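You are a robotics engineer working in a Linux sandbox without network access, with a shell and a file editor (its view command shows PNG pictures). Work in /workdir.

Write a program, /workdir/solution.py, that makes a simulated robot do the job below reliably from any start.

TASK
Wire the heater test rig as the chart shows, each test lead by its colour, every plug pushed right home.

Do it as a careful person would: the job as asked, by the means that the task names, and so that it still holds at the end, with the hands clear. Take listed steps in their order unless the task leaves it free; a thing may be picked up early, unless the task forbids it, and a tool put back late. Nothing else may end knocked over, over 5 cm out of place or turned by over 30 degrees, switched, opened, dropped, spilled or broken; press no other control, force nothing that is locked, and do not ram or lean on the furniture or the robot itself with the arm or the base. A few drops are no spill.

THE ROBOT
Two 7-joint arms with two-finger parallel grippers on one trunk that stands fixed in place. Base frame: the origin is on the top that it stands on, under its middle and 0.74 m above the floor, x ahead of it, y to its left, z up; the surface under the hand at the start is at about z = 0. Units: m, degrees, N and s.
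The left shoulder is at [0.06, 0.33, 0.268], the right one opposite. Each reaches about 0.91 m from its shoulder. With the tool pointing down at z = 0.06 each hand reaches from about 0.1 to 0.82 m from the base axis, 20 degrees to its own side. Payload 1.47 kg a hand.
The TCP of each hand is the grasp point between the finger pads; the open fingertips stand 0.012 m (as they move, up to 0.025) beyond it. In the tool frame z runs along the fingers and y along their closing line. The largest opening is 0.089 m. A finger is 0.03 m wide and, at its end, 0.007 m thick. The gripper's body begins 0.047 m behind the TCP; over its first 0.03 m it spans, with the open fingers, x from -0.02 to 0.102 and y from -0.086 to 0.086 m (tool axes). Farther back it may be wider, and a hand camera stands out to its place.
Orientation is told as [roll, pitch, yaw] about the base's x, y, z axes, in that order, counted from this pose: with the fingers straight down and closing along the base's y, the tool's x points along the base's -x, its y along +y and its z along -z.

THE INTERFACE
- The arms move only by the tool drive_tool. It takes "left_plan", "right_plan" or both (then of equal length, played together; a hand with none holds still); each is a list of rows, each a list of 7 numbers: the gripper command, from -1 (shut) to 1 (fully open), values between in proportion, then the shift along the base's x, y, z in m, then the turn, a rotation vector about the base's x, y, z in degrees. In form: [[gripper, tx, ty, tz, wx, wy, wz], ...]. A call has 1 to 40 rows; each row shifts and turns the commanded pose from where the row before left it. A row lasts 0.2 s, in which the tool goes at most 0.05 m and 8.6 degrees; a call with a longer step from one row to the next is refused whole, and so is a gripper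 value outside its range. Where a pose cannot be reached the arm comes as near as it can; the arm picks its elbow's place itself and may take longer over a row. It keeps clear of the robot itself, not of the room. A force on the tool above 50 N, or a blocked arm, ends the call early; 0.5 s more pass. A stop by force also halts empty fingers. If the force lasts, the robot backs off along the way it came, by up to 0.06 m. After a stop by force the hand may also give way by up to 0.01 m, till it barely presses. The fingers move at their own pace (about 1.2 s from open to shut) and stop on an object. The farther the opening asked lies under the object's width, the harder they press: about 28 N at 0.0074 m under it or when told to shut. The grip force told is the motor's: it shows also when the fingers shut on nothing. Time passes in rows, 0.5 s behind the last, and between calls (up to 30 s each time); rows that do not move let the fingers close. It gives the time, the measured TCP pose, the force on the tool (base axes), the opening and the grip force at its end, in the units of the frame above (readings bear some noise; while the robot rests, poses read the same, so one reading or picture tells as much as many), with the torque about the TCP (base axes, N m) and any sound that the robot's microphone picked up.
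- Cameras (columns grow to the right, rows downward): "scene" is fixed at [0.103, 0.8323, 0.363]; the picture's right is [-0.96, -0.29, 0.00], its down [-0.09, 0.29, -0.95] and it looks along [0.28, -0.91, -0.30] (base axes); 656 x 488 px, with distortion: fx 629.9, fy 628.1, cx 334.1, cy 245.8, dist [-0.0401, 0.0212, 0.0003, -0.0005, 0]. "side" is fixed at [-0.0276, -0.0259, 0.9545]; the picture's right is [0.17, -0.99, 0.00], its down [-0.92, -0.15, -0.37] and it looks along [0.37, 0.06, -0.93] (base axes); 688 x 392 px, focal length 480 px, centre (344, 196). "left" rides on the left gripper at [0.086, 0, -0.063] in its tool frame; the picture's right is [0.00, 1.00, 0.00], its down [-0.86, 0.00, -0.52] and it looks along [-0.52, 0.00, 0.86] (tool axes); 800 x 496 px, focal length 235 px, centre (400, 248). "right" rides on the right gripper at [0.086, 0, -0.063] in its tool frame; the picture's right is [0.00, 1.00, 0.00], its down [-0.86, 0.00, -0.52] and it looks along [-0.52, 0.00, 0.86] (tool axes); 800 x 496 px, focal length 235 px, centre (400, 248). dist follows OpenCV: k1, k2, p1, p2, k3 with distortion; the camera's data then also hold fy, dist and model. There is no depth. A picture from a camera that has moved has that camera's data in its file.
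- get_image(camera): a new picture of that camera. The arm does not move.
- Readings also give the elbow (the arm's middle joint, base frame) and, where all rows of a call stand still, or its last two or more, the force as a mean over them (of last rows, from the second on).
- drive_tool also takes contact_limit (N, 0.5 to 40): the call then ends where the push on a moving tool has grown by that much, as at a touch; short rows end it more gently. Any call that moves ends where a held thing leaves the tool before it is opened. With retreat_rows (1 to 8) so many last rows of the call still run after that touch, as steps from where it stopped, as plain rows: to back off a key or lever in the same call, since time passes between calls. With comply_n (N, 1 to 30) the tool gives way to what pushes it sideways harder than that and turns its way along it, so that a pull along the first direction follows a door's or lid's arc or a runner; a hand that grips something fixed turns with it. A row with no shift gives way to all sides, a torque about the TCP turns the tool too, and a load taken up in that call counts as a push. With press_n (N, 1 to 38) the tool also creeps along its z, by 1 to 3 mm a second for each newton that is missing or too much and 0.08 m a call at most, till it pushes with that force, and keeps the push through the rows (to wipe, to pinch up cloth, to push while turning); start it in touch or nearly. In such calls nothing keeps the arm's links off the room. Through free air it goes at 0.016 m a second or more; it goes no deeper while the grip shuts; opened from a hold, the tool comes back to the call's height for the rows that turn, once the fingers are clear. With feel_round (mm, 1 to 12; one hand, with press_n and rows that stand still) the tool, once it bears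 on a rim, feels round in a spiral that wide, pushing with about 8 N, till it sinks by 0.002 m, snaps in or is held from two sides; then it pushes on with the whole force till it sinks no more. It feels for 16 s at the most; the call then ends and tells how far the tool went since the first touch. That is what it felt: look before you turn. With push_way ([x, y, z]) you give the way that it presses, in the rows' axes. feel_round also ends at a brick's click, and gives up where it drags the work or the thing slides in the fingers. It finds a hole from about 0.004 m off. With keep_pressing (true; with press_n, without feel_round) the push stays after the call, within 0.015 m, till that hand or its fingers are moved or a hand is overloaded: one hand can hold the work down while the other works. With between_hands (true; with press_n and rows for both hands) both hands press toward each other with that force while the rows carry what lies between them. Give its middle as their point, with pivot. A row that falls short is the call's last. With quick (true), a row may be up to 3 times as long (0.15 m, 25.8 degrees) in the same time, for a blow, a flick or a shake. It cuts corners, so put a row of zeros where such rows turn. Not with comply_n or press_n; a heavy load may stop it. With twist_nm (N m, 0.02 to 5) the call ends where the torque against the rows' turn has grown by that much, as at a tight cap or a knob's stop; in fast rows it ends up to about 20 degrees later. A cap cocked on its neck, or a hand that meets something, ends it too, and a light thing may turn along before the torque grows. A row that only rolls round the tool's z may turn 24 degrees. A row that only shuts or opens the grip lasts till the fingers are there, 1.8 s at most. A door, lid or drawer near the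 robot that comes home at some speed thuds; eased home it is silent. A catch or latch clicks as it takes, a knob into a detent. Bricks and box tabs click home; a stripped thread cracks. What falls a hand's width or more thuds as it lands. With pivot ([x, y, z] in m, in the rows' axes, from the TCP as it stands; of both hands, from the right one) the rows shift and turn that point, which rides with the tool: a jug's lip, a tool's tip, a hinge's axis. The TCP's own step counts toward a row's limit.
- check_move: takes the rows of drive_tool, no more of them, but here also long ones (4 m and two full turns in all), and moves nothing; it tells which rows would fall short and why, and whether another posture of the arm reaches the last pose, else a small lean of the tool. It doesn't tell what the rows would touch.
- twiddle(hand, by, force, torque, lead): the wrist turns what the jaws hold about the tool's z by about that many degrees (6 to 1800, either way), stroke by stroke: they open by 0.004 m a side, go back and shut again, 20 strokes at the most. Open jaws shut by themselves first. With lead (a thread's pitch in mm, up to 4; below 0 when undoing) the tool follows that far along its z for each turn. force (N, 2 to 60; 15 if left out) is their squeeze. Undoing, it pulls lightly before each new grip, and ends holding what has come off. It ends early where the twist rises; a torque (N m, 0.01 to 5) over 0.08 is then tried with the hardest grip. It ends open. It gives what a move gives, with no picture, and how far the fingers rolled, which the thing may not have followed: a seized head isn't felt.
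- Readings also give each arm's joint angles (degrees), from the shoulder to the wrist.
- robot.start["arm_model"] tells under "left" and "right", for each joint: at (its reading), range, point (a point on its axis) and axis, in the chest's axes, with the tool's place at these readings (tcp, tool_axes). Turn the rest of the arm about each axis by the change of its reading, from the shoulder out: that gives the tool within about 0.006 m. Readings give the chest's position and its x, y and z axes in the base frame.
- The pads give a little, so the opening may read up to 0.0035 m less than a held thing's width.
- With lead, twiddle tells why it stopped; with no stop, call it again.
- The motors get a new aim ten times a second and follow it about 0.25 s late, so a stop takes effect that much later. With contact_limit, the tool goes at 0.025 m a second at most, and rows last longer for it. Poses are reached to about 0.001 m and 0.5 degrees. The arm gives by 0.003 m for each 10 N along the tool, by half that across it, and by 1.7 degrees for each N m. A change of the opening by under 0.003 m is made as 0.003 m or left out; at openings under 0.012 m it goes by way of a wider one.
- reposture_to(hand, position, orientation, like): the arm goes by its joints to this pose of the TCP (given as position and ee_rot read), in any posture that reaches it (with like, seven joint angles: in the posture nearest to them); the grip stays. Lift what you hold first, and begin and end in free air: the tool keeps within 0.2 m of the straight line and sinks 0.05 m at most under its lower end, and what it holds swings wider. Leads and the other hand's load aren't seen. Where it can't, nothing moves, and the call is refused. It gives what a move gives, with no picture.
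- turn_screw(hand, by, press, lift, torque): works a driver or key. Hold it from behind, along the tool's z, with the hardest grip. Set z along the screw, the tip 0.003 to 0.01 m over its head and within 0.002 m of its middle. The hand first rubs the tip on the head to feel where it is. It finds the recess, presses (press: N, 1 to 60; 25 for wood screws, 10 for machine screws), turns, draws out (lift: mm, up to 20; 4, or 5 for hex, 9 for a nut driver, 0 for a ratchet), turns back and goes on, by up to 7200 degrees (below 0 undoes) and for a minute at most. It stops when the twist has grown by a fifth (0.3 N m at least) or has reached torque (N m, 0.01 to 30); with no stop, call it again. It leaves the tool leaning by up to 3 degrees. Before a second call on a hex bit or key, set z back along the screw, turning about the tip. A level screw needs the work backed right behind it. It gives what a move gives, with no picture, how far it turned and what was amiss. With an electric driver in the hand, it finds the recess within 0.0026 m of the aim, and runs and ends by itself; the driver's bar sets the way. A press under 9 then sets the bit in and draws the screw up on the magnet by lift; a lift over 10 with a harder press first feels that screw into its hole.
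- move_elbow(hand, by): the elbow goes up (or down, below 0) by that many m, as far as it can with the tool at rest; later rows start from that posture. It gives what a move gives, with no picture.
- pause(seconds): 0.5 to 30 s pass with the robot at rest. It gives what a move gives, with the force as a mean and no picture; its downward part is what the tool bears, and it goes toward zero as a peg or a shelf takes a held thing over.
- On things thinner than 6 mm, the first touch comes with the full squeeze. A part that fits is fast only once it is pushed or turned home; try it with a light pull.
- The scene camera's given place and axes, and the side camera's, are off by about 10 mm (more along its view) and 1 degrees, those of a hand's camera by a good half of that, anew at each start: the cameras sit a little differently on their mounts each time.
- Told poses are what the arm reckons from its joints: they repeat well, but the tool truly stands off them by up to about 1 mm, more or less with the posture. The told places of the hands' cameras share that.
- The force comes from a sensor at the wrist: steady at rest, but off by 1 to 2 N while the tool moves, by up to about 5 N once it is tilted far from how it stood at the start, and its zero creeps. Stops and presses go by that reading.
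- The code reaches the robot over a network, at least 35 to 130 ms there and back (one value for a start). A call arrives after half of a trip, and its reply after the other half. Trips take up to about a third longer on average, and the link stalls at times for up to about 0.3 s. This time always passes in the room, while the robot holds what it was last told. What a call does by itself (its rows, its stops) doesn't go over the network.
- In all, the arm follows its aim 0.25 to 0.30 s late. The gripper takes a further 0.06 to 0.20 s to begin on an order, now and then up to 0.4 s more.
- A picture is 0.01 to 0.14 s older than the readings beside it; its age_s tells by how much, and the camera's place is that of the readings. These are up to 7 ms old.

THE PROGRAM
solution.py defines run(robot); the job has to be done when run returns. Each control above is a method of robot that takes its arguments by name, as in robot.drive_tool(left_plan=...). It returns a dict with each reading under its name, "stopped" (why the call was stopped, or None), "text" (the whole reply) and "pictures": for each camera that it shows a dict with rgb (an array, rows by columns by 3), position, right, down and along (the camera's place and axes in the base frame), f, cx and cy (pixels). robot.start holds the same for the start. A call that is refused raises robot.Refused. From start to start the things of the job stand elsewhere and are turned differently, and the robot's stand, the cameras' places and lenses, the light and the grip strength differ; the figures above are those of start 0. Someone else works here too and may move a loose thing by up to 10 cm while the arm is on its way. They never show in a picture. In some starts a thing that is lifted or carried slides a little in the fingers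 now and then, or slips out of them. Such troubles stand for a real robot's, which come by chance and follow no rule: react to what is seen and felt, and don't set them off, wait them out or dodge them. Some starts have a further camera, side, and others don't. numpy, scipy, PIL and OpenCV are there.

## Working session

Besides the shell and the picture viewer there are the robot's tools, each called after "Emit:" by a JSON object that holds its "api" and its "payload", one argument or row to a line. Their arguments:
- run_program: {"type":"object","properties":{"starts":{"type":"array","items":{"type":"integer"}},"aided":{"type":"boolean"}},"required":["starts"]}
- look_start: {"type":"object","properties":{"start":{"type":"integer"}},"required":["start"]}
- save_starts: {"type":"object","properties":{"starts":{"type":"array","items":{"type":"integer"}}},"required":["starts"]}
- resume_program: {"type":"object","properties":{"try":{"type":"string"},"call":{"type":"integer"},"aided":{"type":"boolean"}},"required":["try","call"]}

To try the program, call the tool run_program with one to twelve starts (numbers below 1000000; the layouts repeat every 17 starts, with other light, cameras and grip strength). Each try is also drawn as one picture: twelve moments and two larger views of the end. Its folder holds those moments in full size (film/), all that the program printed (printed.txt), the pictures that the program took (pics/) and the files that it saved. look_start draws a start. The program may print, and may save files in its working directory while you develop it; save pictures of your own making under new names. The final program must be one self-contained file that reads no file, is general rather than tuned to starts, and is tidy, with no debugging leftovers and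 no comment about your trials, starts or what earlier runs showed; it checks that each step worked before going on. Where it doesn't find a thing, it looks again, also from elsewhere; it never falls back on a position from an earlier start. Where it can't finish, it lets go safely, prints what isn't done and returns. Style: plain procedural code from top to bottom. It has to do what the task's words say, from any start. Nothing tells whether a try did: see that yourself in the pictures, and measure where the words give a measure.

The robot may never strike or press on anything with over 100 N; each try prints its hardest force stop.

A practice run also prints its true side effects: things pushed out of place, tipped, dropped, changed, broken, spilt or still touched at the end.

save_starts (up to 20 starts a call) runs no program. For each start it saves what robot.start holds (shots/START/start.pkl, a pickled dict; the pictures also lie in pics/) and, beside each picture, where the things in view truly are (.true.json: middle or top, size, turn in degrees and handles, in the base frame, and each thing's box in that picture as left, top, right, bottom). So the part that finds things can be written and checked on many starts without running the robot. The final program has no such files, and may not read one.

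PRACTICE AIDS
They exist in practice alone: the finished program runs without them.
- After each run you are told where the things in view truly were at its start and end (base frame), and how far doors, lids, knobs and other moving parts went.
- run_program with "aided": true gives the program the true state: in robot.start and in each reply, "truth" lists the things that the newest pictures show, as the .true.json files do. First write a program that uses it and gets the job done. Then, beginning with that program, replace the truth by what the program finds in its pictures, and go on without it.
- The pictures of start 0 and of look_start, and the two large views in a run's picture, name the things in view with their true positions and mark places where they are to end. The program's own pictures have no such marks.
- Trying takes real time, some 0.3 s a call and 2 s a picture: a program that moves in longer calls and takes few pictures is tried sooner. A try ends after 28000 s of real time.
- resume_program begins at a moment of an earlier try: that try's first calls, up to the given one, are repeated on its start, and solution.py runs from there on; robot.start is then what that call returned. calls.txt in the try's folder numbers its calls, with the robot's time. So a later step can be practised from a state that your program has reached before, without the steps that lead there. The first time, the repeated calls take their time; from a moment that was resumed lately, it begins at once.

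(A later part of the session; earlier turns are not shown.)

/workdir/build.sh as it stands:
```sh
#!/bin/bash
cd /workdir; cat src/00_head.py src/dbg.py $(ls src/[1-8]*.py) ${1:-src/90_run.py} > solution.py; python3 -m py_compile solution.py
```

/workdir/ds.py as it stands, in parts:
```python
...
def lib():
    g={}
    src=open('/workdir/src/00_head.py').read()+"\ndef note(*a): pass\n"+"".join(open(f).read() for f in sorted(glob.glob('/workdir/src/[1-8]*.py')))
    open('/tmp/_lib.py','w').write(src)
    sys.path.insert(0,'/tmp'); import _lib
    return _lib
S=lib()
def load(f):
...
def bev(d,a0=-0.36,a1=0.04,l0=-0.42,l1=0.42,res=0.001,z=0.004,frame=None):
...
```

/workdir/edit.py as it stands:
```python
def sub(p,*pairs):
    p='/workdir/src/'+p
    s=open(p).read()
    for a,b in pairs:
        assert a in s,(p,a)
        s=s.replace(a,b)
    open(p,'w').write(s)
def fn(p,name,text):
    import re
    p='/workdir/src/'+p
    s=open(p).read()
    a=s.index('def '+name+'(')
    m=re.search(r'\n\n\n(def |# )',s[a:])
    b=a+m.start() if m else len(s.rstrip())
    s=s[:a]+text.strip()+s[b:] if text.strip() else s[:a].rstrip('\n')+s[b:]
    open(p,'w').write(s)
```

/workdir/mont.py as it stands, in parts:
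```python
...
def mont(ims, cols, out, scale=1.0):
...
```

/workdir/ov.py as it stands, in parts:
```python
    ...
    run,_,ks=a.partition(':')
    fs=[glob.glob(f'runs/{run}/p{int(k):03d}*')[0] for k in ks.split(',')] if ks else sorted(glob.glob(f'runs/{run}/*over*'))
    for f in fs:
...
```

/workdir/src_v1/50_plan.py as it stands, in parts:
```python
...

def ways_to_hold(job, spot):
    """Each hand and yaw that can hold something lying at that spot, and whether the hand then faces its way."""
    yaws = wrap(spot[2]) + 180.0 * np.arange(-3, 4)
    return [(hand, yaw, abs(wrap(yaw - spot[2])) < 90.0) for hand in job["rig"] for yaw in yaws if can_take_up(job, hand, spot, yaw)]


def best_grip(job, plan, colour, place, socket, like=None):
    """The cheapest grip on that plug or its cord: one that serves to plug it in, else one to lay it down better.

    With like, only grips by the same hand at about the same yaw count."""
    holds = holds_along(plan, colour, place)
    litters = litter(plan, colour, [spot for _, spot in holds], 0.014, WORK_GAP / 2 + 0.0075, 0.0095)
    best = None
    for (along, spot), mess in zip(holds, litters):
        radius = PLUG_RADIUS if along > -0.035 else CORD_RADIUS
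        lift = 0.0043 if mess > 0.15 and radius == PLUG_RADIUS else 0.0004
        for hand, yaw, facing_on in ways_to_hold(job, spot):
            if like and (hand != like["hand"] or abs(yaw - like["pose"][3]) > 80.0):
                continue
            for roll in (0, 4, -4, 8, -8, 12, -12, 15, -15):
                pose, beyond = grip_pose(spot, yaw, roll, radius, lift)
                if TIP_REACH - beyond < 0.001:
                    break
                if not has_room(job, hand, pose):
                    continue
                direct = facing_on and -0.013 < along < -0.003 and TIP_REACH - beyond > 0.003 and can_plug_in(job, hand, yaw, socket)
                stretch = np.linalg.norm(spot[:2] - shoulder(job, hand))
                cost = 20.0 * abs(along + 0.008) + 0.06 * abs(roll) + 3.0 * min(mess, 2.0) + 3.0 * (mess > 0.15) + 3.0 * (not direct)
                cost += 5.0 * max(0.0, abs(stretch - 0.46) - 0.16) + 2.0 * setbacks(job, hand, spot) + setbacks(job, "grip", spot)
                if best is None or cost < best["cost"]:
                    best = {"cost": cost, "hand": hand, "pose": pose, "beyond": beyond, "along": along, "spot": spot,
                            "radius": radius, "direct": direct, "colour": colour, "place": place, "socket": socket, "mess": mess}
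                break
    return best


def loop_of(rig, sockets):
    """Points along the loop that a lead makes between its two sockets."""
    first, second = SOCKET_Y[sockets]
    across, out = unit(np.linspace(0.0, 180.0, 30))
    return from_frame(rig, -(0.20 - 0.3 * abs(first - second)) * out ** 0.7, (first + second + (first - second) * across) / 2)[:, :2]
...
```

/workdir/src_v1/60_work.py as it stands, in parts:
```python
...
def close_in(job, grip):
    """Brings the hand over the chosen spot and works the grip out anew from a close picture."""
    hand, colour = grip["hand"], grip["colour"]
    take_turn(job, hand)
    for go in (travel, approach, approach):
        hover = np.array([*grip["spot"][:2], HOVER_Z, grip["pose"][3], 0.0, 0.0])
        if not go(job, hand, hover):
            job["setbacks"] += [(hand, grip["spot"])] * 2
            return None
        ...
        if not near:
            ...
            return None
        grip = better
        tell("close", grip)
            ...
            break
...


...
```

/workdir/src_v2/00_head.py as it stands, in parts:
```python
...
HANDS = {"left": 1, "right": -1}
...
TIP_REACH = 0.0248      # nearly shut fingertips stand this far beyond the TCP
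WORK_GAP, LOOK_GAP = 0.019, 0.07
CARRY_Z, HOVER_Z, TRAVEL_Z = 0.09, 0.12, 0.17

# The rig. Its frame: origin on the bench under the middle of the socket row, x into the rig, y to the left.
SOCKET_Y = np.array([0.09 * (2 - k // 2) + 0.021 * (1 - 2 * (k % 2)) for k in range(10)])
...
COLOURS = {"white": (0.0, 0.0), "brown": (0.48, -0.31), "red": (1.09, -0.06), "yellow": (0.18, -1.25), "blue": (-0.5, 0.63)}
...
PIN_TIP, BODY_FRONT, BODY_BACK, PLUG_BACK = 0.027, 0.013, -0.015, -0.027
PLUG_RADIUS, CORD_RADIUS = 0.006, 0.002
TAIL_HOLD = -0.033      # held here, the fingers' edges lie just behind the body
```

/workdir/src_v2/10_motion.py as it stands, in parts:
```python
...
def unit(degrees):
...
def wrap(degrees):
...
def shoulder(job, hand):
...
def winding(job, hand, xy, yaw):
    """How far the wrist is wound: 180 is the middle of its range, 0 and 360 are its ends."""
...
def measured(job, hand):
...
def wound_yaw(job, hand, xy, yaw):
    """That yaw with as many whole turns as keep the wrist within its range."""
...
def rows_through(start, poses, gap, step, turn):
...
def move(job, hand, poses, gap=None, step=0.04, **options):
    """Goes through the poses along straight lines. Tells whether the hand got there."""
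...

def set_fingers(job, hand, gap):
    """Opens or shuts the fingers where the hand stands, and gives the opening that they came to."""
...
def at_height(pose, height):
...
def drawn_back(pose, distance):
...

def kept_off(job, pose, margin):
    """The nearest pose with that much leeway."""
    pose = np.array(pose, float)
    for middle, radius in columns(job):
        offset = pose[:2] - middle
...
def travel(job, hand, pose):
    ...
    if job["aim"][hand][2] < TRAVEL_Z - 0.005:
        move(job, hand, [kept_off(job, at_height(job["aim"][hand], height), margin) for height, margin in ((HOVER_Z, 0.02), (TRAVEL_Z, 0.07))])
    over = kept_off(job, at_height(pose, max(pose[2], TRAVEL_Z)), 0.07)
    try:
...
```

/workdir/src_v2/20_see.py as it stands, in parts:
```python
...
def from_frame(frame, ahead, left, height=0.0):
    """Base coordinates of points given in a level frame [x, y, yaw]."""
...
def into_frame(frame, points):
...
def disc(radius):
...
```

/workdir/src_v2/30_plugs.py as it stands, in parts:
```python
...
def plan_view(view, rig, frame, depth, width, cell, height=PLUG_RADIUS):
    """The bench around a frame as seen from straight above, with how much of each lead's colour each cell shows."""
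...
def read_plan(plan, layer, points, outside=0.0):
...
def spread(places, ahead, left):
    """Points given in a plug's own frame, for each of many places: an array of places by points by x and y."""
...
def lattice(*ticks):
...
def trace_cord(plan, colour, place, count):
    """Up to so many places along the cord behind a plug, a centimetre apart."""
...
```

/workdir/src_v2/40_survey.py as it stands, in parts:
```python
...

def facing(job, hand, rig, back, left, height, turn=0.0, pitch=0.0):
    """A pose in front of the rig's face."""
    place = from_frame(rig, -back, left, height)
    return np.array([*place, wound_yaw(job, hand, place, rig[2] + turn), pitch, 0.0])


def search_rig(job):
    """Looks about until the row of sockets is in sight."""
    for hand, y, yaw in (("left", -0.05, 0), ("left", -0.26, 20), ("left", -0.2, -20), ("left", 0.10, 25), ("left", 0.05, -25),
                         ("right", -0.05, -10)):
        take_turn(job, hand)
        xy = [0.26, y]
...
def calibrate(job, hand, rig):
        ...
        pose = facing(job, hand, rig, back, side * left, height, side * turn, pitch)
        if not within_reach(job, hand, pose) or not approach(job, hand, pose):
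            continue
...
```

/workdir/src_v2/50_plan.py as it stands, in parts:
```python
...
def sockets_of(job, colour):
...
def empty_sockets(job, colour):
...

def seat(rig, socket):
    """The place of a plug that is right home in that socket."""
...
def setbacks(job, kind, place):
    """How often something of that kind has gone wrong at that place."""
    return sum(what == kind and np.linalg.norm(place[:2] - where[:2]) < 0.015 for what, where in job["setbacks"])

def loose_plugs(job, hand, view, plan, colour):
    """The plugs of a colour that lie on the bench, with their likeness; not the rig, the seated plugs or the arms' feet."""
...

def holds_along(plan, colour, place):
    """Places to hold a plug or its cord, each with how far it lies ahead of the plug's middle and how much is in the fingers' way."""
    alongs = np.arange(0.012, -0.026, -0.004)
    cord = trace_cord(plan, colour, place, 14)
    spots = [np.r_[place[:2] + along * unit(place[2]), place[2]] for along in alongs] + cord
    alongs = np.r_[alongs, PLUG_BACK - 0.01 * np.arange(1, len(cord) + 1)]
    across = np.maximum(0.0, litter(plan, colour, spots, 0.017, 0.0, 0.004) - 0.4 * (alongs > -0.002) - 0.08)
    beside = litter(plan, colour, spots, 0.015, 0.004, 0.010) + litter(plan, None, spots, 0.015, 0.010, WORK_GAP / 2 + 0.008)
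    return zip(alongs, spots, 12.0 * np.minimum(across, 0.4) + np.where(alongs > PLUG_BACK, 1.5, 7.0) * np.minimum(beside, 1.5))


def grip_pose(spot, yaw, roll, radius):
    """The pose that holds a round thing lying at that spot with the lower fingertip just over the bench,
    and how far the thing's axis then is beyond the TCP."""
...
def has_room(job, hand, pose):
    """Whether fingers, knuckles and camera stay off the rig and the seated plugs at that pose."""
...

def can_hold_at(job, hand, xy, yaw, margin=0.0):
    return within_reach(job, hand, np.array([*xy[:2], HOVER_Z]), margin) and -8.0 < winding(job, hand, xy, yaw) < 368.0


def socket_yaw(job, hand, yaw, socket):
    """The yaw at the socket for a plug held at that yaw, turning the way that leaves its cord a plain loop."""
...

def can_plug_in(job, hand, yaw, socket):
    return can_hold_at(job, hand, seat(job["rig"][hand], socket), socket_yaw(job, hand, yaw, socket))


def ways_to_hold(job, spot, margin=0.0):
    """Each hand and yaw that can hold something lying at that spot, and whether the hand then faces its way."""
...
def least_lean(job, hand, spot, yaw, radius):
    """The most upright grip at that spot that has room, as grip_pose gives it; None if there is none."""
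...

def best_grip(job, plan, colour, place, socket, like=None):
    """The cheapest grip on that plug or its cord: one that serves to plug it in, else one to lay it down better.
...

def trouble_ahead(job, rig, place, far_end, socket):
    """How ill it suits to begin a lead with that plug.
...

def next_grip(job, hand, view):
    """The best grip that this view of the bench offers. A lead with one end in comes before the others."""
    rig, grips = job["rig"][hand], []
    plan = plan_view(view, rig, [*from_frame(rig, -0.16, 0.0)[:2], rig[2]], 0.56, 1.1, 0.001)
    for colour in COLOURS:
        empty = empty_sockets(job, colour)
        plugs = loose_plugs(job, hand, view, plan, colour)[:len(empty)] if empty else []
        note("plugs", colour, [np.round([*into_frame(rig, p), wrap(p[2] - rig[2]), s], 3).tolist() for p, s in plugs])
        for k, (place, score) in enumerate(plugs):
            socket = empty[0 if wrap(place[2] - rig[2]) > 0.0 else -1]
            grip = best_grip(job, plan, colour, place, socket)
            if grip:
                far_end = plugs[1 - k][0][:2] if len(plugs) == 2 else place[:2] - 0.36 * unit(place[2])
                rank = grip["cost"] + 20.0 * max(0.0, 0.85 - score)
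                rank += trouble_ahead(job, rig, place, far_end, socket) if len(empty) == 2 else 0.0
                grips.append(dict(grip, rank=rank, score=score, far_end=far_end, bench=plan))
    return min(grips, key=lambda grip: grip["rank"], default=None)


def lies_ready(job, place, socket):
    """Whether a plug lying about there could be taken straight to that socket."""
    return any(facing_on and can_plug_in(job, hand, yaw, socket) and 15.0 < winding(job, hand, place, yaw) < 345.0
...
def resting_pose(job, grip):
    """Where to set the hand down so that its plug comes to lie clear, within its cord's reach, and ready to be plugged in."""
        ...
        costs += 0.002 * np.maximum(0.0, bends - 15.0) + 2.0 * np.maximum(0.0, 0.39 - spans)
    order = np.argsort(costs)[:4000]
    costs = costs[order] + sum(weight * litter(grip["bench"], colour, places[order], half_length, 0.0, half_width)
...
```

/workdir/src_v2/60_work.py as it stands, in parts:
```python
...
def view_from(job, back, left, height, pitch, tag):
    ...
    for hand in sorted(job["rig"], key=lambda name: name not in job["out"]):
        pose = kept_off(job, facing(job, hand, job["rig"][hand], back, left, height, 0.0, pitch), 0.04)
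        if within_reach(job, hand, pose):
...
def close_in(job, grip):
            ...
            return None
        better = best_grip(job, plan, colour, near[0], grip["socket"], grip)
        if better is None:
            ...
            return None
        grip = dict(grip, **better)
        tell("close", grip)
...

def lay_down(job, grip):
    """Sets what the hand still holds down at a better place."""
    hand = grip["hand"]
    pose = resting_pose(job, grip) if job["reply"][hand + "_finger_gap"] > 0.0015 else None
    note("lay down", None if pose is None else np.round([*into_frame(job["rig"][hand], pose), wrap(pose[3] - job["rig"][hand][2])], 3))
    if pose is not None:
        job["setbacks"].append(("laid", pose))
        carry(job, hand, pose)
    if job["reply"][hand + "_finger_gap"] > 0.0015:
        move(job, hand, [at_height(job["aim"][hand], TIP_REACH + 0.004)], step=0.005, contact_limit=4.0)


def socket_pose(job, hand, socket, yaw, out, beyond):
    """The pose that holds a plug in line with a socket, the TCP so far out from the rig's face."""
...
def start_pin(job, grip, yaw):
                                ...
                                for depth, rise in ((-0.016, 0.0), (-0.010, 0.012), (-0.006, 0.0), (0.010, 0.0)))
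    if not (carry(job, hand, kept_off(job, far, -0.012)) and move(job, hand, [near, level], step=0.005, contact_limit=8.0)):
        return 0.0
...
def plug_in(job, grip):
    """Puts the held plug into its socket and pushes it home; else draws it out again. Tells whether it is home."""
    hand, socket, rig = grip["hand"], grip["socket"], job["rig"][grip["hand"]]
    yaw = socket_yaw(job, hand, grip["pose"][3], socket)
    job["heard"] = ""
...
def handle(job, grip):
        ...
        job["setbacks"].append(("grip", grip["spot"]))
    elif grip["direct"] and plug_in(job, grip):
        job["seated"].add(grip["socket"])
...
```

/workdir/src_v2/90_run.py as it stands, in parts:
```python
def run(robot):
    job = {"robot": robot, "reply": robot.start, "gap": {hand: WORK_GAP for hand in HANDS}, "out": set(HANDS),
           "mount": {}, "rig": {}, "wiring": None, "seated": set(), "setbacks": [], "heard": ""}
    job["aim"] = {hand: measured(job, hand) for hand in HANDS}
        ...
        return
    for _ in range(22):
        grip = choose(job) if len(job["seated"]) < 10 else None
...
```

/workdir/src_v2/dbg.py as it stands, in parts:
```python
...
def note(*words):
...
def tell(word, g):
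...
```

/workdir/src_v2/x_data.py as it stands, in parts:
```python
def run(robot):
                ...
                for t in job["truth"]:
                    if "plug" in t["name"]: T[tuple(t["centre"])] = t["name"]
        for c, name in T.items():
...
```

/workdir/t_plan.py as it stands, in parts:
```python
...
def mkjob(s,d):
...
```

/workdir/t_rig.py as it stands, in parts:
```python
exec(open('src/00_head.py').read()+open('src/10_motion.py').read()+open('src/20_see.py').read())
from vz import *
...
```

```bash
cd /workdir && cat > /tmp/e1.py <<'E'
import sys; sys.path.insert(0,'/workdir')
from edit import *
sub('00_head.py',
 ("CARRY_Z, HOVER_Z, TRAVEL_Z = 0.09, 0.12, 0.17","CARRY_Z, HOVER_Z, TRAVEL_Z = 0.09, 0.12, 0.17\nWRIST_BACK = 0.247      # from the TCP to the wrist"),
 ("behind the body\n","""behind the body

# A lead. Held level by one plug, it hangs down behind the hand, with the other plug's pin lowest.
LEAD_LENGTH = 0.38
HANG_BEHIND, HANG_BELOW = 0.08, 0.375
"""))
fn('10_motion.py','columns','''
def columns(job, hand):
    """Where the arms' feet and the robot's body stand, each with how far this hand has to keep from it.

    Nearer to its own foot, the arm would have to swing its elbow far out."""
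    return [(shoulder(job, arm), 0.235 if arm == hand else 0.19) for arm in HANDS] + [(np.array([-0.02, 0.0]), 0.14)]
''')
fn('10_motion.py','leeway','''
def leeway(job, hand, xy):
    """How much nearer to the robot itself a hand at that place could come."""
    return min(np.linalg.norm(xy[:2] - middle) - radius for middle, radius in columns(job, hand))


def spare_reach(job, hand, pose):
    """How much farther from its shoulder a hand that points down at that place could go."""
    return 0.06 + np.sqrt(0.645 ** 2 - (pose[2] - 0.02) ** 2) - np.linalg.norm(pose[:2] - shoulder(job, hand))


def within_reach(job, hand, pose, margin=0.0):
    return leeway(job, hand, pose) > margin and spare_reach(job, hand, pose) > 0.0
''')
sub('10_motion.py',
 ("def kept_off(job, pose, margin):","def kept_off(job, hand, pose, margin):"),
 ("in columns(job):","in columns(job, hand):"),
 ("[kept_off(job, at_height(job[\"aim\"][hand], height), margin) for height, margin in ((HOVER_Z, 0.02), (TRAVEL_Z, 0.07))]",
  "[kept_off(job, hand, at_height(job[\"aim\"][hand], height), margin) for height, margin in ((HOVER_Z, 0.02), (TRAVEL_Z, 0.06))]"),
 ("kept_off(job, at_height(pose, max(pose[2], TRAVEL_Z)), 0.07)","kept_off(job, hand, at_height(pose, max(pose[2], TRAVEL_Z)), 0.06)"),
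 ("def set_fingers(",'''def can_follow(job, hand, poses):
    rows = rows_through(job["aim"][hand], poses, job["gap"][hand], 1.0, 90.0)
    try:
        return "fall short" not in job["robot"].check_move(**{hand + "_plan": rows})["text"]
    except job["robot"].Refused:
        return False


def set_fingers('''))
fn('40_survey.py','within_reach','')
fn('40_survey.py','facing','''
def facing(job, hand, rig, back, left, height, turn=0.0, pitch=0.0):
    """A pose in front of the rig's face, moved along it as far as it takes to keep the wrist well off its shoulder."""
    joint = np.r_[shoulder(job, hand), job["reply"]["chest position"][2]]
    for aside in np.arange(0.0, 0.3, 0.01):
        place = from_frame(rig, -back, left - HANDS[hand] * aside, height)
        pose = np.array([*place, wound_yaw(job, hand, place, rig[2] + turn), pitch, 0.0])
        if np.linalg.norm(drawn_back(pose, WRIST_BACK)[:3] - joint) > 0.26:
            break
    return kept_off(job, hand, pose, 0.04)
''')
sub('50_plan.py',
 ("def seat(",'''def finished(job):
    return [colour for colour in COLOURS if not empty_sockets(job, colour)]


def seat('''),
 ('''    """How often something of that kind has gone wrong at that place."""
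    return sum(what == kind and np.linalg.norm(place[:2] - where[:2]) < 0.015 for what, where in job["setbacks"])''',
  '''    """How often something of that kind has gone wrong at that place, or near it."""
    return sum(max(0.0, 1.0 - np.linalg.norm(place[:2] - where[:2]) / 0.04) for what, where in job["setbacks"] if what == kind)'''))
fn('50_plan.py','litter','''
def in_loops(job, rig, points, colours):
    """Whether each point lies within the loop that one of these leads makes once it is plugged in."""
    ahead, left = into_frame(rig, points)
    inside = np.zeros(np.shape(ahead), bool)
    for colour in colours:
        first, second = SOCKET_Y[sockets_of(job, colour)]
        across, out = (2.0 * left - first - second) / (first - second + 0.03), ahead / (0.23 - 0.4 * (first - second))
        inside |= np.abs(across) ** 3 + np.abs(out) ** 3 < 1.0
    return inside


def other_things(plan, colour):
    """A mask of all that isn't of this colour, and of what can't be seen."""
    return (np.max([layer for name, layer in plan["layers"].items() if name != colour], 0) > 0.45).astype(np.float32)


def bulky(plan, mask):
    """Those parts of a mask that are thicker than a cord or two."""
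    return cv2.morphologyEx(mask, cv2.MORPH_OPEN, disc(round(0.004 / plan["cell"])))


def litter(plan, mask, places, half_length, inner, outer):
    """Square centimetres of a mask beside each place, from inner to outer on both sides of its middle line."""
    ahead, side, left = lattice(np.arange(-half_length, half_length + 0.001, 0.002), [-1.0, 1.0], np.arange(inner + 0.001, outer, 0.002))
    return 0.04 * read_plan(plan, mask, spread(places, ahead, side * left), 1.0).sum(1)


def crowding(job, rig, plan, colour, places):
    """How hemmed in by other things and by the rig a plug of that colour would lie at each place; about 0.35 on a cord."""
    things = np.maximum(other_things(plan, colour), 0.5 * bulky(plan, other_things(plan, None)))
    haze = sum(2.0 * cv2.GaussianBlur(things, (0, 0), size / plan["cell"]) for size in (0.012, 0.025))
    points = spread(places, np.array([-0.07, -0.045, -0.025, -0.01, 0.0, 0.015]), 0.0)
    return read_plan(plan, haze, points, 1.0).mean(1) + 8.0 * np.maximum(0.0, into_frame(rig, points)[0].max(1) + 0.065)
''')
fn('50_plan.py','holds_along','''
def holds_along(plan, colour, place):
    """Places to hold a plug or its cord, each with how far it lies ahead of the plug's middle and how much is in the fingers' way."""
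    alongs = np.arange(0.012, -0.026, -0.004)
    cord = trace_cord(plan, colour, place, 14)
    spots = [np.r_[place[:2] + along * unit(place[2]), place[2]] for along in alongs] + cord
    alongs = np.r_[alongs, PLUG_BACK - 0.01 * np.arange(1, len(cord) + 1)]
    others, outer = other_things(plan, colour), WORK_GAP / 2 + 0.008
    across = np.clip(litter(plan, others, spots, 0.017, 0.0, 0.004) - 0.4 * (alongs > -0.002) - 0.08, 0.0, 0.4)
    beside = litter(plan, others, spots, 0.015, 0.004, 0.010) + litter(plan, other_things(plan, None), spots, 0.015, 0.010, outer)
    blocked = np.minimum(litter(plan, bulky(plan, others), spots, 0.016, 0.004, outer), 0.6)
    return zip(alongs, spots, 12.0 * (across + blocked) + np.where(alongs > PLUG_BACK, 1.5, 7.0) * np.minimum(beside, 1.5))
''')
sub('50_plan.py',("crowding(job, rig, plan","crowding(rig, plan"))
fn('50_plan.py','can_hold_at','''
def can_hold_at(job, hand, xy, yaw, margin=0.0):
    return within_reach(job, hand, np.array([*xy[:2], HOVER_Z]), margin) and -8.0 < winding(job, hand, xy, yaw) < 368.0
''')
fn('50_plan.py','socket_yaw','''
def loop_side(job, socket):
    """1 for the left one of a lead's two sockets, -1 for the right one."""
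    return 1 if socket == min(sockets_of(job, job["wiring"][socket])) else -1


def socket_yaw(job, hand, yaw, socket):
    """The yaw at the socket for a plug held at that yaw, turning the way that leaves its cord a plain loop."""
    lean = -60.0 * loop_side(job, socket)
    return yaw + wrap(job["rig"][hand][2] - yaw - lean) + lean
''')
fn('50_plan.py','can_plug_in','''
def can_plug_in(job, hand, yaw, socket):
    return can_hold_at(job, hand, from_frame(job["rig"][hand], -0.035, SOCKET_Y[socket]), socket_yaw(job, hand, yaw, socket), -0.008)
''')
fn('50_plan.py','ways_to_hold','''
def ways_to_hold(job, spot):
    """Each hand and yaw that can hold something lying at that spot, and whether the hand then faces its way."""
    yaws = wrap(spot[2]) + 180.0 * np.arange(-3, 4)
    return [(hand, yaw, abs(wrap(yaw - spot[2])) < 90.0) for hand in job["rig"] for yaw in yaws if can_hold_at(job, hand, spot, yaw)]


def awkwardness(job, place, socket):
    """How doubtful it is that a plug lying about there could be taken straight to that socket, from 0 to 1."""
    return min([0.3 * (not (facing_on and can_plug_in(job, hand, yaw, socket)))
                + 5.0 * max(0.0, 0.04 - min(leeway(job, hand, place), spare_reach(job, hand, np.array([*place[:2], HOVER_Z]))))
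                + 0.005 * max(0.0, abs(winding(job, hand, place, yaw) - 180.0) - 158.0)
                for hand, yaw, facing_on in ways_to_hold(job, place)], default=1.0)


def lead_shapes(job, rig, socket):
    """Ways for a lead to lie with one plug in that socket: an array of ways by places along it by x, y and heading."""
    part = np.linspace(0.0, 1.0, 14)
    bow, swing = lattice(np.arange(0.0, 171.0, 8.0), np.arange(-70.0, 141.0, 5.0))
    turned = np.outer(bow, np.sin(np.pi / 2 * part) ** 2) + np.outer(swing, part * (2.0 - part))
    headings = rig[2] + 180.0 + loop_side(job, socket) * turned
    points = seat(rig, socket)[:2] + np.cumsum(np.moveaxis(unit(headings), 0, -1), 1) * LEAD_LENGTH / len(part)
    ahead, left = into_frame(rig, points)
    free = (ahead[:, -1] < -0.05) & (np.abs(left[:, -1]) < 0.28)
    for middle, _ in columns(job, None):
        free &= np.linalg.norm(points - middle, axis=-1).min(1) > 0.095
    return np.dstack([points, headings])[free]


def laying_way(job, hand, shape):
    """Poses that set the hanging far plug down at the end of a shape and pay the cord out along it toward the socket."""
    rig = job["rig"][hand]
    turns = wound_yaw(job, hand, shape[0], rig[2]) - rig[2]
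    pin = np.r_[shape[-1, :2] + PIN_TIP * unit(shape[-1, 2]), shape[-1, 2]]
    marks, way = [pin, *shape[-2:3:-2]], []
    for mark, part in zip(marks, np.linspace(0.0, 0.92, len(marks))):
        yaw = mark[2] - 180.0 + turns
        wound = winding(job, hand, mark[:2] + HANG_BEHIND * unit(yaw), yaw)
        yaw += np.clip(wound, 10.0, 350.0) - wound
        height = TIP_REACH + (HANG_BELOW - TIP_REACH) * (1.0 - part ** 1.3) ** (1.0 / 1.3)
        way.append(np.array([*mark[:2] + HANG_BEHIND * unit(yaw), height, yaw, 0.0, 0.0]))
    return [at_height(way[0], HANG_BELOW + 0.04)] + way


def best_laying(job, plan, colour, hand):
    """For a lead with both ends loose: the socket for the plug that this hand takes, and the way there
    that leaves the far plug lying clear and ready. None if the hand has no such way."""
    rig, best = job["rig"][hand], {"cost": 2.0}
    for socket, other in (sockets_of(job, colour), sockets_of(job, colour)[::-1]):
        if not can_plug_in(job, hand, wound_yaw(job, hand, seat(rig, socket), rig[2]), socket):
            continue
        shapes = lead_shapes(job, rig, socket)
        slack = LEAD_LENGTH - np.linalg.norm(shapes[:, -1, :2] - shapes[:, 1, :2], axis=1)
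        costs = crowding(rig, plan, colour, shapes[:, -1]) + np.maximum(0.0, slack - 0.1)
        for k in np.argsort(costs):
            if costs[k] >= best["cost"]:
                break
            cost = costs[k] + awkwardness(job, shapes[k, -1], other)
            if cost < best["cost"]:
                way = laying_way(job, hand, shapes[k])
                if all(within_reach(job, hand, pose, 0.04 * (pose[2] > 0.15)) for pose in way[:-1]):
                    best = {"cost": cost, "socket": socket, "way": way[:-1] + [kept_off(job, hand, way[-1], 0.0)], "far_end": shapes[k, -1]}
    return best if "way" in best else None
''')
E
python3 /tmp/e1.py; cat t_plan.py
```

```text
from ds import *
import time,types
np.set_printoptions(suppress=True)
S.note=print
W="blue brown white blue brown red yellow white red yellow".split()
def mkjob(s,d):
    st=pickle.load(open(f'shots/{s%17}/start.pkl','rb'))
    return {"robot":types.SimpleNamespace(start=st),"rig":{h:d['rig'] for h in S.HANDS},"wiring":W,"seated":set(),"setbacks":[],"reply":st}
def tell(word, g):
    print(word, g["colour"], g["socket"], g["hand"], "direct" if g["direct"] else "relay", "cost %.2f along %.3f roll %d mess %.2f" % (g["cost"], g["along"], g["pose"][5], g["mess"]), round(g["pose"][3]))
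if __name__=='__main__':
  S.note=lambda *a:None
  for s in (0,1,6,8,10,15,16):
    d=load(sorted(glob.glob(f'runs/006_start{s}/*over*'))[-2]); job=mkjob(s,d); t=time.time()
    g=S.next_grip(job,d['hand'],d['view']); tell(s,g); t1=time.time()
    p=S.resting_pose(job,g); print('   at',np.round(S.into_frame(d['rig'],g['spot']),3),'rest',np.round([*S.into_frame(d['rig'],p),S.wrap(p[3]-d['rig'][2])],3),round(t1-t,1),round(time.time()-t1,1))
  for s,f,seated in ((2,'007_start2/p063',set(range(10))-{8}),(8,'007_start8/p021',{5}),(11,'007_start11/p033',{4,5,8})):
    d=load(glob.glob('runs/'+f+'*')[0]); job=mkjob(s,d); job['seated']=seated; t=time.time()
    g=S.next_grip(job,d['hand'],d['view']); tell(s,g); t1=time.time()
    p=S.resting_pose(job,g); print('   at',np.round(S.into_frame(d['rig'],g['spot']),3),'rest',np.round([*S.into_frame(d['rig'],p),S.wrap(p[3]-d['rig'][2])],3),round(t1-t,1),round(time.time()-t1,1))
```

```bash
cd /workdir && cat > /tmp/e2.py <<'E'
import sys; sys.path.insert(0,'/workdir')
from edit import *
fn('50_plan.py','best_grip','''
def best_grip(job, plan, plug):
    """The cheapest grip on that plug or its cord: one that serves to plug it in, else one to lay it down better.

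    Where the plug comes with a grip, only those by the same hand at about the same yaw count."""
    grips, layings = [], plug["layings"]
    for along, spot, clutter in holds_along(plan, plug["colour"], plug["place"]):
        for hand, yaw, facing_on in ways_to_hold(job, spot):
            if (along < -0.07 and not facing_on) or ("pose" in plug and (hand != plug["hand"] or abs(yaw - plug["pose"][3]) > 80.0)):
                continue
            pose, beyond = least_lean(job, hand, spot, yaw, PLUG_RADIUS if along > PLUG_BACK else CORD_RADIUS)
            if pose is None:
                continue
            direct = facing_on and -0.021 < along < -0.003 and beyond < TIP_REACH - 0.002
            direct = direct and (hand in layings if layings else can_plug_in(job, hand, yaw, plug["socket"]))
            cost = 20.0 * abs(along + 0.008) + 0.04 * abs(pose[5]) + clutter + 3.0 * (not direct) + 0.5 * (not facing_on)
            cost += 10.0 * max(0.0, 0.06 - min(leeway(job, hand, spot), spare_reach(job, hand, pose)))
            cost += 4.0 * setbacks(job, hand, spot) + 2.5 * setbacks(job, "grip", spot)
            cost += 6.0 * in_loops(job, job["rig"][hand], spot, lying_over(job, plug["colour"]))
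            if direct and layings:
                cost += min(2.5, 5.0 * (layings[hand]["cost"] - min(laying["cost"] for laying in layings.values())))
            grips.append(dict(plug, cost=cost, hand=hand, pose=pose, beyond=beyond, along=along, spot=spot, direct=direct, mess=clutter))
    return min(grips, key=lambda grip: grip["cost"], default=None)
''')
sub('50_plan.py',("def seat(",'''def lying_over(job, colour):
    """The finished leads whose loops may lie over this one, and would be lifted with it."""
    return [] if colour == job["uppermost"] else finished(job)


def seat('''))
fn('50_plan.py','trouble_ahead','''
def trouble_ahead(job, rig, loose, colour):
    """How ill it suits to begin that lead now: those nearest the rig go first, and each other one should keep an end free of loops."""
    ends = {name: np.array([place for place, _ in plugs]) for name, plugs in loose.items() if plugs}
    covered = sum(in_loops(job, rig, ends[name], finished(job) + [colour]).all() for name in ends if name != colour)
    return 12.0 - 40.0 * into_frame(rig, ends[colour])[0].mean() + 4.0 * covered
''')
fn('50_plan.py','next_grip','''
def next_grip(job, hand, view):
    """The best grip that this view of the bench offers. A lead with one end in comes before the others."""
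    rig, grips = job["rig"][hand], []
    plan = plan_view(view, rig, [*from_frame(rig, -0.17, 0.0)[:2], rig[2]], 0.58, 1.1, 0.001)
    loose = {colour: loose_plugs(job, hand, view, plan, colour)[:len(empty_sockets(job, colour))]
             for colour in COLOURS if empty_sockets(job, colour)}
    for colour, plugs in loose.items():
        note("plugs", colour, [np.round([*into_frame(rig, p), wrap(p[2] - rig[2]), s], 3).tolist() for p, s in plugs])
        empty = empty_sockets(job, colour)
        layings = {arm: best_laying(job, plan, colour, arm) for arm in job["rig"] if plugs and len(empty) == 2}
        for k, (place, score) in enumerate(plugs):
            grip = best_grip(job, plan, {
                "colour": colour, "place": place, "score": score, "bench": plan, "socket": empty[0 if wrap(place[2] - rig[2]) > 0.0 else -1],
                "far_end": plugs[1 - k][0][:2] if len(plugs) == 2 else place[:2] - LEAD_LENGTH * unit(place[2]),
                "layings": {arm: laying for arm, laying in layings.items() if laying}})
            if grip:
                rank = grip["cost"] + 20.0 * max(0.0, 0.85 - score)
                grips.append(dict(grip, rank=rank + (trouble_ahead(job, rig, loose, colour) if len(empty) == 2 else 0.0)))
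    return min(grips, key=lambda grip: grip["rank"], default=None)
''')
fn('50_plan.py','lies_ready','')
s=open('src/50_plan.py').read()
a=s.index('    order = np.argsort(costs)[:4000]')
s=s[:a]+'''    costs += crowding(rig, grip["bench"], colour, places) + 0.5 * in_loops(job, rig, places, lying_over(job, colour))
    best = (np.inf, None)
    for k in np.argsort(costs):
        if costs[k] >= best[0]:
            break
        pose = np.array([*spots[k], TIP_REACH + 0.002, grip["pose"][3] + turn[k], 0.0, 0.0])
        if can_hold_at(job, hand, pose, pose[3]) and has_room(job, hand, pose):
            cost = costs[k] + 1.3 * awkwardness(job, places[k], grip["socket"]) + 0.1 * setbacks(job, "laid", pose)
            best = min(best, (cost, pose), key=lambda choice: choice[0])
    return best[1]
'''
open('src/50_plan.py','w').write(s)
sub('60_work.py',
 ('pose = kept_off(job, facing(job, hand, job["rig"][hand], back, left, height, 0.0, pitch), 0.04)','pose = facing(job, hand, job["rig"][hand], back, left, height, 0.0, pitch)'),
 ('''        better = best_grip(job, plan, colour, near[0], grip["socket"], grip)''','''        better = best_grip(job, plan, dict(grip, place=near[0]))'''),
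 ('grip = dict(grip, **better)','grip = better'),
 ('kept_off(job, far, -0.012)','kept_off(job, hand, far, -0.012)'),
)
fn('60_work.py','carry','''
def holds(job, hand):
    return job["reply"][hand + "_finger_gap"] > 0.0015


def bring(job, hand, poses):
    """Takes what the hand holds through the poses, unless its cord catches. Tells whether it got there with the same hold."""
    held = job["reply"][hand + "_finger_gap"]
    return move(job, hand, poses, step=0.02, contact_limit=7.0) and job["reply"][hand + "_finger_gap"] > 0.8 * held


def carry(job, hand, goal):
    """Lifts what the hand holds and takes it over a pose."""
    lifted, goal = drawn_back(job["aim"][hand], max(CARRY_Z - job["aim"][hand][2], 0.0)), at_height(goal, CARRY_Z)
    return bring(job, hand, [lifted] + [kept_off(job, hand, lifted + (goal - lifted) * part, -0.005) for part in (0.25, 0.5, 0.75)] + [goal])


def lay_out(job, grip):
    """Lifts the whole lead clear by the held plug, and lays it out on top of the others, on the way to its socket."""
    hand, laying = grip["hand"], grip["layings"][grip["hand"]]
    lifted, top = drawn_back(job["aim"][hand], CARRY_Z - job["aim"][hand][2]), laying["way"][0]
    rig = job["rig"][hand]
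    note("fly", laying["socket"], "%.2f" % laying["cost"], np.round([*into_frame(rig, laying["far_end"]), wrap(laying["far_end"][2] - rig[2])], 3))
    for part in (0.0, 0.25, 0.5, 0.75, 1.0):
        high = kept_off(job, hand, at_height(lifted + (top - lifted) * part, top[2]), 0.04)
        if can_follow(job, hand, [lifted, high] + laying["way"]):
            grip["socket"], job["uppermost"] = laying["socket"], grip["colour"]
            if not bring(job, hand, [lifted, high, top]):
                return False
            spy(job, hand, grip["colour"])
            return bring(job, hand, laying["way"])
    note("nofly")
    return can_plug_in(job, hand, grip["pose"][3], grip["socket"])
''')
fn('60_work.py','lay_down','''
def lay_down(job, grip):
    """Sets what the hand still holds down at a better place, or else where it lay."""
    hand = grip["hand"]
    pose = resting_pose(job, grip) if holds(job, hand) else None
    note("lay down", None if pose is None else np.round([*into_frame(job["rig"][hand], pose), wrap(pose[3] - job["rig"][hand][2])], 3))
    if pose is not None:
        job["setbacks"].append(("laid", pose))
    if (pose is None or not carry(job, hand, pose)) and holds(job, hand):
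        carry(job, hand, grip["pose"])
    if holds(job, hand):
        move(job, hand, [at_height(job["aim"][hand], TIP_REACH + 0.004)], step=0.005, contact_limit=4.0)
''')
sub('60_work.py',
 ('yaw = socket_yaw(job, hand, grip["pose"][3], socket)','yaw = socket_yaw(job, hand, job["aim"][hand][3], socket)'),
 ('elif grip["direct"] and plug_in(job, grip):','elif grip["direct"] and (not grip["layings"] or lay_out(job, grip)) and plug_in(job, grip):'))
sub('90_run.py',('"heard": ""}','"heard": "", "uppermost": None}'),('range(22)','range(20)'))
open('src/dbg.py','a').write('''

def spy(job, hand, colour):
    if "truth" not in job["robot"].start:
        return
    r = job["robot"].get_image(camera="scene")
    pose = measured(job, hand)
    for t in r["truth"]:
        if colour + " banana" in str(t):
            note("spy", np.round([*into_frame(pose[[0, 1, 3]], np.array(t["middle"])), t["middle"][2] - pose[2]], 3))
''')
E
python3 /tmp/e2.py; python3 -c "
import pickle,glob
d=pickle.load(open(glob.glob('runs/012_start17/p012*')[0],'rb')); print(str(d['truth'])[:500])"
cat > t_lay.py <<'E'
from t_plan import *
S.note=lambda *a:None
ims=[]
def px(d,p):
    a,l=S.into_frame(d['rig'],p); return np.round(np.stack([(0.36-l)/0.0017,(0.04-a)/0.0017],-1)).astype(np.int32)
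for a in sys.argv[1:]:
    run,k,seated=a.split(':')
    d=load(glob.glob(f'runs/{run}/p{int(k):03d}*')[0]); job=mkjob(int(run[9:]),d); job['seated']=set(map(int,seated)); job['uppermost']=None; t=time.time()
    g=S.next_grip(job,d['hand'],d['view']); tell(a+' %.1fs'%(time.time()-t),g)
    b=bev(d,-0.36,0.04,-0.38,0.36,0.0017)
    cv2.circle(b,tuple(map(int,px(d,g['spot']))),6,(0,255,0),1)
    for h,L in g['layings'].items():
        c=(0,255,0) if h==g['hand'] else (255,0,255)
        cv2.polylines(b,[px(d,np.array(L['way']))],False,c,1)
        cv2.polylines(b,[px(d,S.spread(L['far_end'],np.array([-.027,.027]),0)[0])],False,c,4)
        cv2.putText(b,'%s %d %.2f'%(h[0],L['socket'],L['cost']),(5 if h=='left' else 330,225),0,0.5,c,1)
    if not g['direct']:
        p=S.resting_pose(job,g); cv2.polylines(b,[px(d,S.spread(p[[0,1,3]],np.array([0,.027]),0)[0])],False,(255,255,0),2); cv2.circle(b,tuple(map(int,px(d,p))),6,(255,255,0),1)
    ims.append(b)
mont(ims,4,'v/a.png')
E
python3 t_lay.py 012_start17:12: 012_start17:22:0237 012_start17:28:012347 012_start17:45:01234679 012_start25:12: 012_start25:16:2 012_start23:12: 012_start23:20:27 012_start23:24:1247 012_start23:30:124679 012_start17:30:0123479 012_start32:12:
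```

```text
[{'name': 'white test lead', 'centre': [0.363, 0.032, 0.003], 'corners': [[0.334, -0.127, 0.006], [0.334, -0.127, 0.006], [0.391, 0.192, 0.006], [0.391, 0.192, 0.006]], 'top_z': 0.006}, {'name': 'white banana plug', 'centre': [0.396, 0.218, 0.006], 'size': [0.012, 0.012, 0.054], 'yaw': 13.0, 'tilt': 90, 'foot_top_z': [0.0, 0.012]}, {'name': 'white banana plug', 'centre': [0.329, -0.154, 0.006], 'size': [0.012, 0.012, 0.054], 'yaw': 112.0, 'tilt': 90, 'foot_top_z': [0.0, 0.012]}, {'name': 'brown 
012_start17:12: 2.4s blue 0 right direct cost 0.00 along -0.008 roll 0 mess 0.00 80
012_start17:22:0237 1.2s brown 4 left direct cost 0.00 along -0.008 roll 0 mess 0.00 259
012_start17:28:012347 0.9s yellow 9 left direct cost 0.08 along -0.004 roll 0 mess 0.00 262
012_start17:45:01234679 0.6s red 8 left direct cost 0.23 along -0.008 roll 0 mess 0.00 259
012_start25:12: 2.7s white 2 left direct cost 0.48 along -0.008 roll -12 mess 0.00 83
012_start25:16:2 2.0s red 5 left direct cost 0.10 along -0.008 roll 0 mess 0.00 87
012_start23:12: 2.6s white 2 left direct cost 0.32 along -0.008 roll -8 mess 0.00 73
012_start23:20:27 2.1s brown 1 left direct cost 0.07 along -0.008 roll 0 mess 0.07 72
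012_start23:24:1247 1.6s yellow 9 left direct cost 0.00 along -0.008 roll 0 mess 0.00 259
012_start23:30:124679 1.0s red 5 right relay cost 3.26 along -0.008 roll 0 mess 0.00 66
012_start17:30:0123479 0.7s yellow 6 left relay cost 7.83 along -0.167 roll 0 mess 1.65 93
012_start32:12: 0.6s white 7 left relay cost 12.45 along -0.008 roll 0 mess 9.45 301
```

View /workdir/v/a.png

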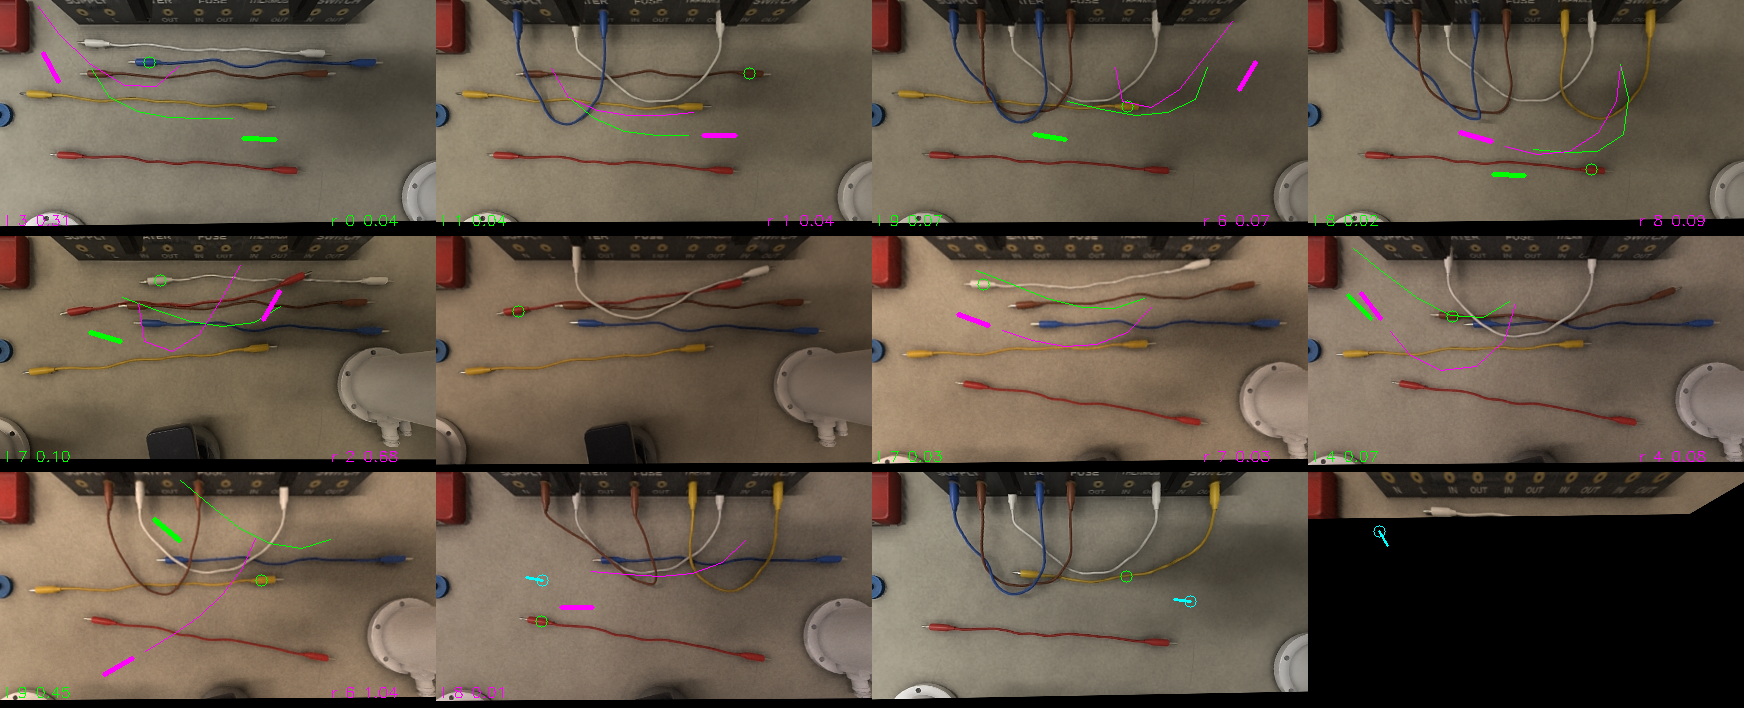

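```bash
cd /workdir && cat > /tmp/e3.py <<'E'
import sys; sys.path.insert(0,'/workdir')
from edit import *
sub('50_plan.py',
('''            if cost < best["cost"]:
                way = laying_way(job, hand, shapes[k])
                if all(within_reach(job, hand, pose, 0.04 * (pose[2] > 0.15)) for pose in way[:-1]):
''','''            if cost < best["cost"]:
                way = laying_way(job, hand, shapes[k])
                cost += 0.002 * abs(wrap(way[0][3] + 180.0 - shapes[k, -1, 2]))
                if cost < best["cost"] and all(free_aloft(job, hand, pose) for pose in way[:-1]):
'''),
('def best_laying(','''def free_aloft(job, hand, pose):
    """Whether the hand can be at a high pose, clear of the parked arm and with bench under it."""
    offset = pose[:2] - shoulder(job, next(arm for arm in HANDS if arm != hand))
    return (within_reach(job, hand, pose) and np.linalg.norm(offset) > 0.235 and (pose[2] < 0.33 or HANDS[hand] * offset[1] > 0.14)
            and into_frame(job["rig"][hand], pose)[0] < -0.045)


def best_laying('''),
('20.0 * max(0.0, 0.85 - score)','15.0 * max(0.0, 0.78 - score)'))
sub('dbg.py',('t["middle"])','t["centre"])'),('t["middle"][2]','t["centre"][2]'))
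E
python3 /tmp/e3.py; python3 t_lay.py 012_start17:12: 012_start17:28:012347 012_start25:12: 012_start25:16:2 012_start23:20:27 012_start23:24:1247 012_start23:30:124679 012_start23:37:01234679 012_start18:12: 012_start18:20:1247 012_start18:52:012347 012_start18:56:01234679; ls runs/012_start32 | grep over | head -4;  ./lg.sh 012_start32 | head -8 | cut -c1-150
```

```text
012_start17:12: 2.5s blue 0 left direct cost 0.00 along -0.008 roll 0 mess 0.00 80
012_start17:28:012347 1.0s yellow 9 right direct cost 0.08 along -0.004 roll 0 mess 0.00 262
012_start25:12: 2.8s white 2 left direct cost 0.48 along -0.008 roll -12 mess 0.00 83
012_start25:16:2 2.1s red 5 left direct cost 0.10 along -0.008 roll 0 mess 0.00 87
012_start23:20:27 1.9s brown 1 right direct cost 0.07 along -0.008 roll 0 mess 0.07 72
012_start23:24:1247 1.3s yellow 9 left direct cost 0.04 along -0.008 roll 0 mess 0.00 259
012_start23:30:124679 1.0s red 5 right direct cost 0.57 along -0.008 roll 0 mess 0.00 66
012_start23:37:01234679 0.7s red 5 right direct cost 2.44 along -0.008 roll 0 mess 0.00 66
012_start18:12: 2.4s white 2 left direct cost 0.16 along -0.008 roll -4 mess 0.00 80
012_start18:20:1247 1.0s yellow 6 right direct cost 0.07 along -0.008 roll 0 mess 0.00 90
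012_start18:52:012347 0.6s yellow 6 right direct cost 0.05 along -0.008 roll 0 mess 0.00 93
012_start18:56:01234679 0.4s red 5 right direct cost 0.00 along -0.008 roll 0 mess 0.00 84
p014_over.pkl
p016_over.pkl
p018_over.pkl
p020_over.pkl
 REF REF REF
014 bro1 Ld c0.0 >d-8  t 11.5 0.8 feel 3.8 off [ 9.5 0.2 -0.3] P 14 5.4 T OK
016 bro4 Rr c3.0 >r-8  t 11.5 0.9 lay [ -84 -80 -82.3]
018 bro4 Rr c3.0 >r-8  t 11.5 0.1 lay [ -96 -60 -64.4]
020 bro4 Rr c3.0 >r-8  t 11.5 0.4 lay [ -84 -40 -76.4 ]
022 bro4 Rr c3.0 >r-8  t 11.5 0.1 lay [ -96 -20 -46.5]
024 bro4 Rr c3.0 >r-8  t 11.5 -0.1 lay [ -84 0 -80.6]
026 bro4 Rd c0.0 >d-8  t 11.5 0.4 P 17 8.1 T OK
```

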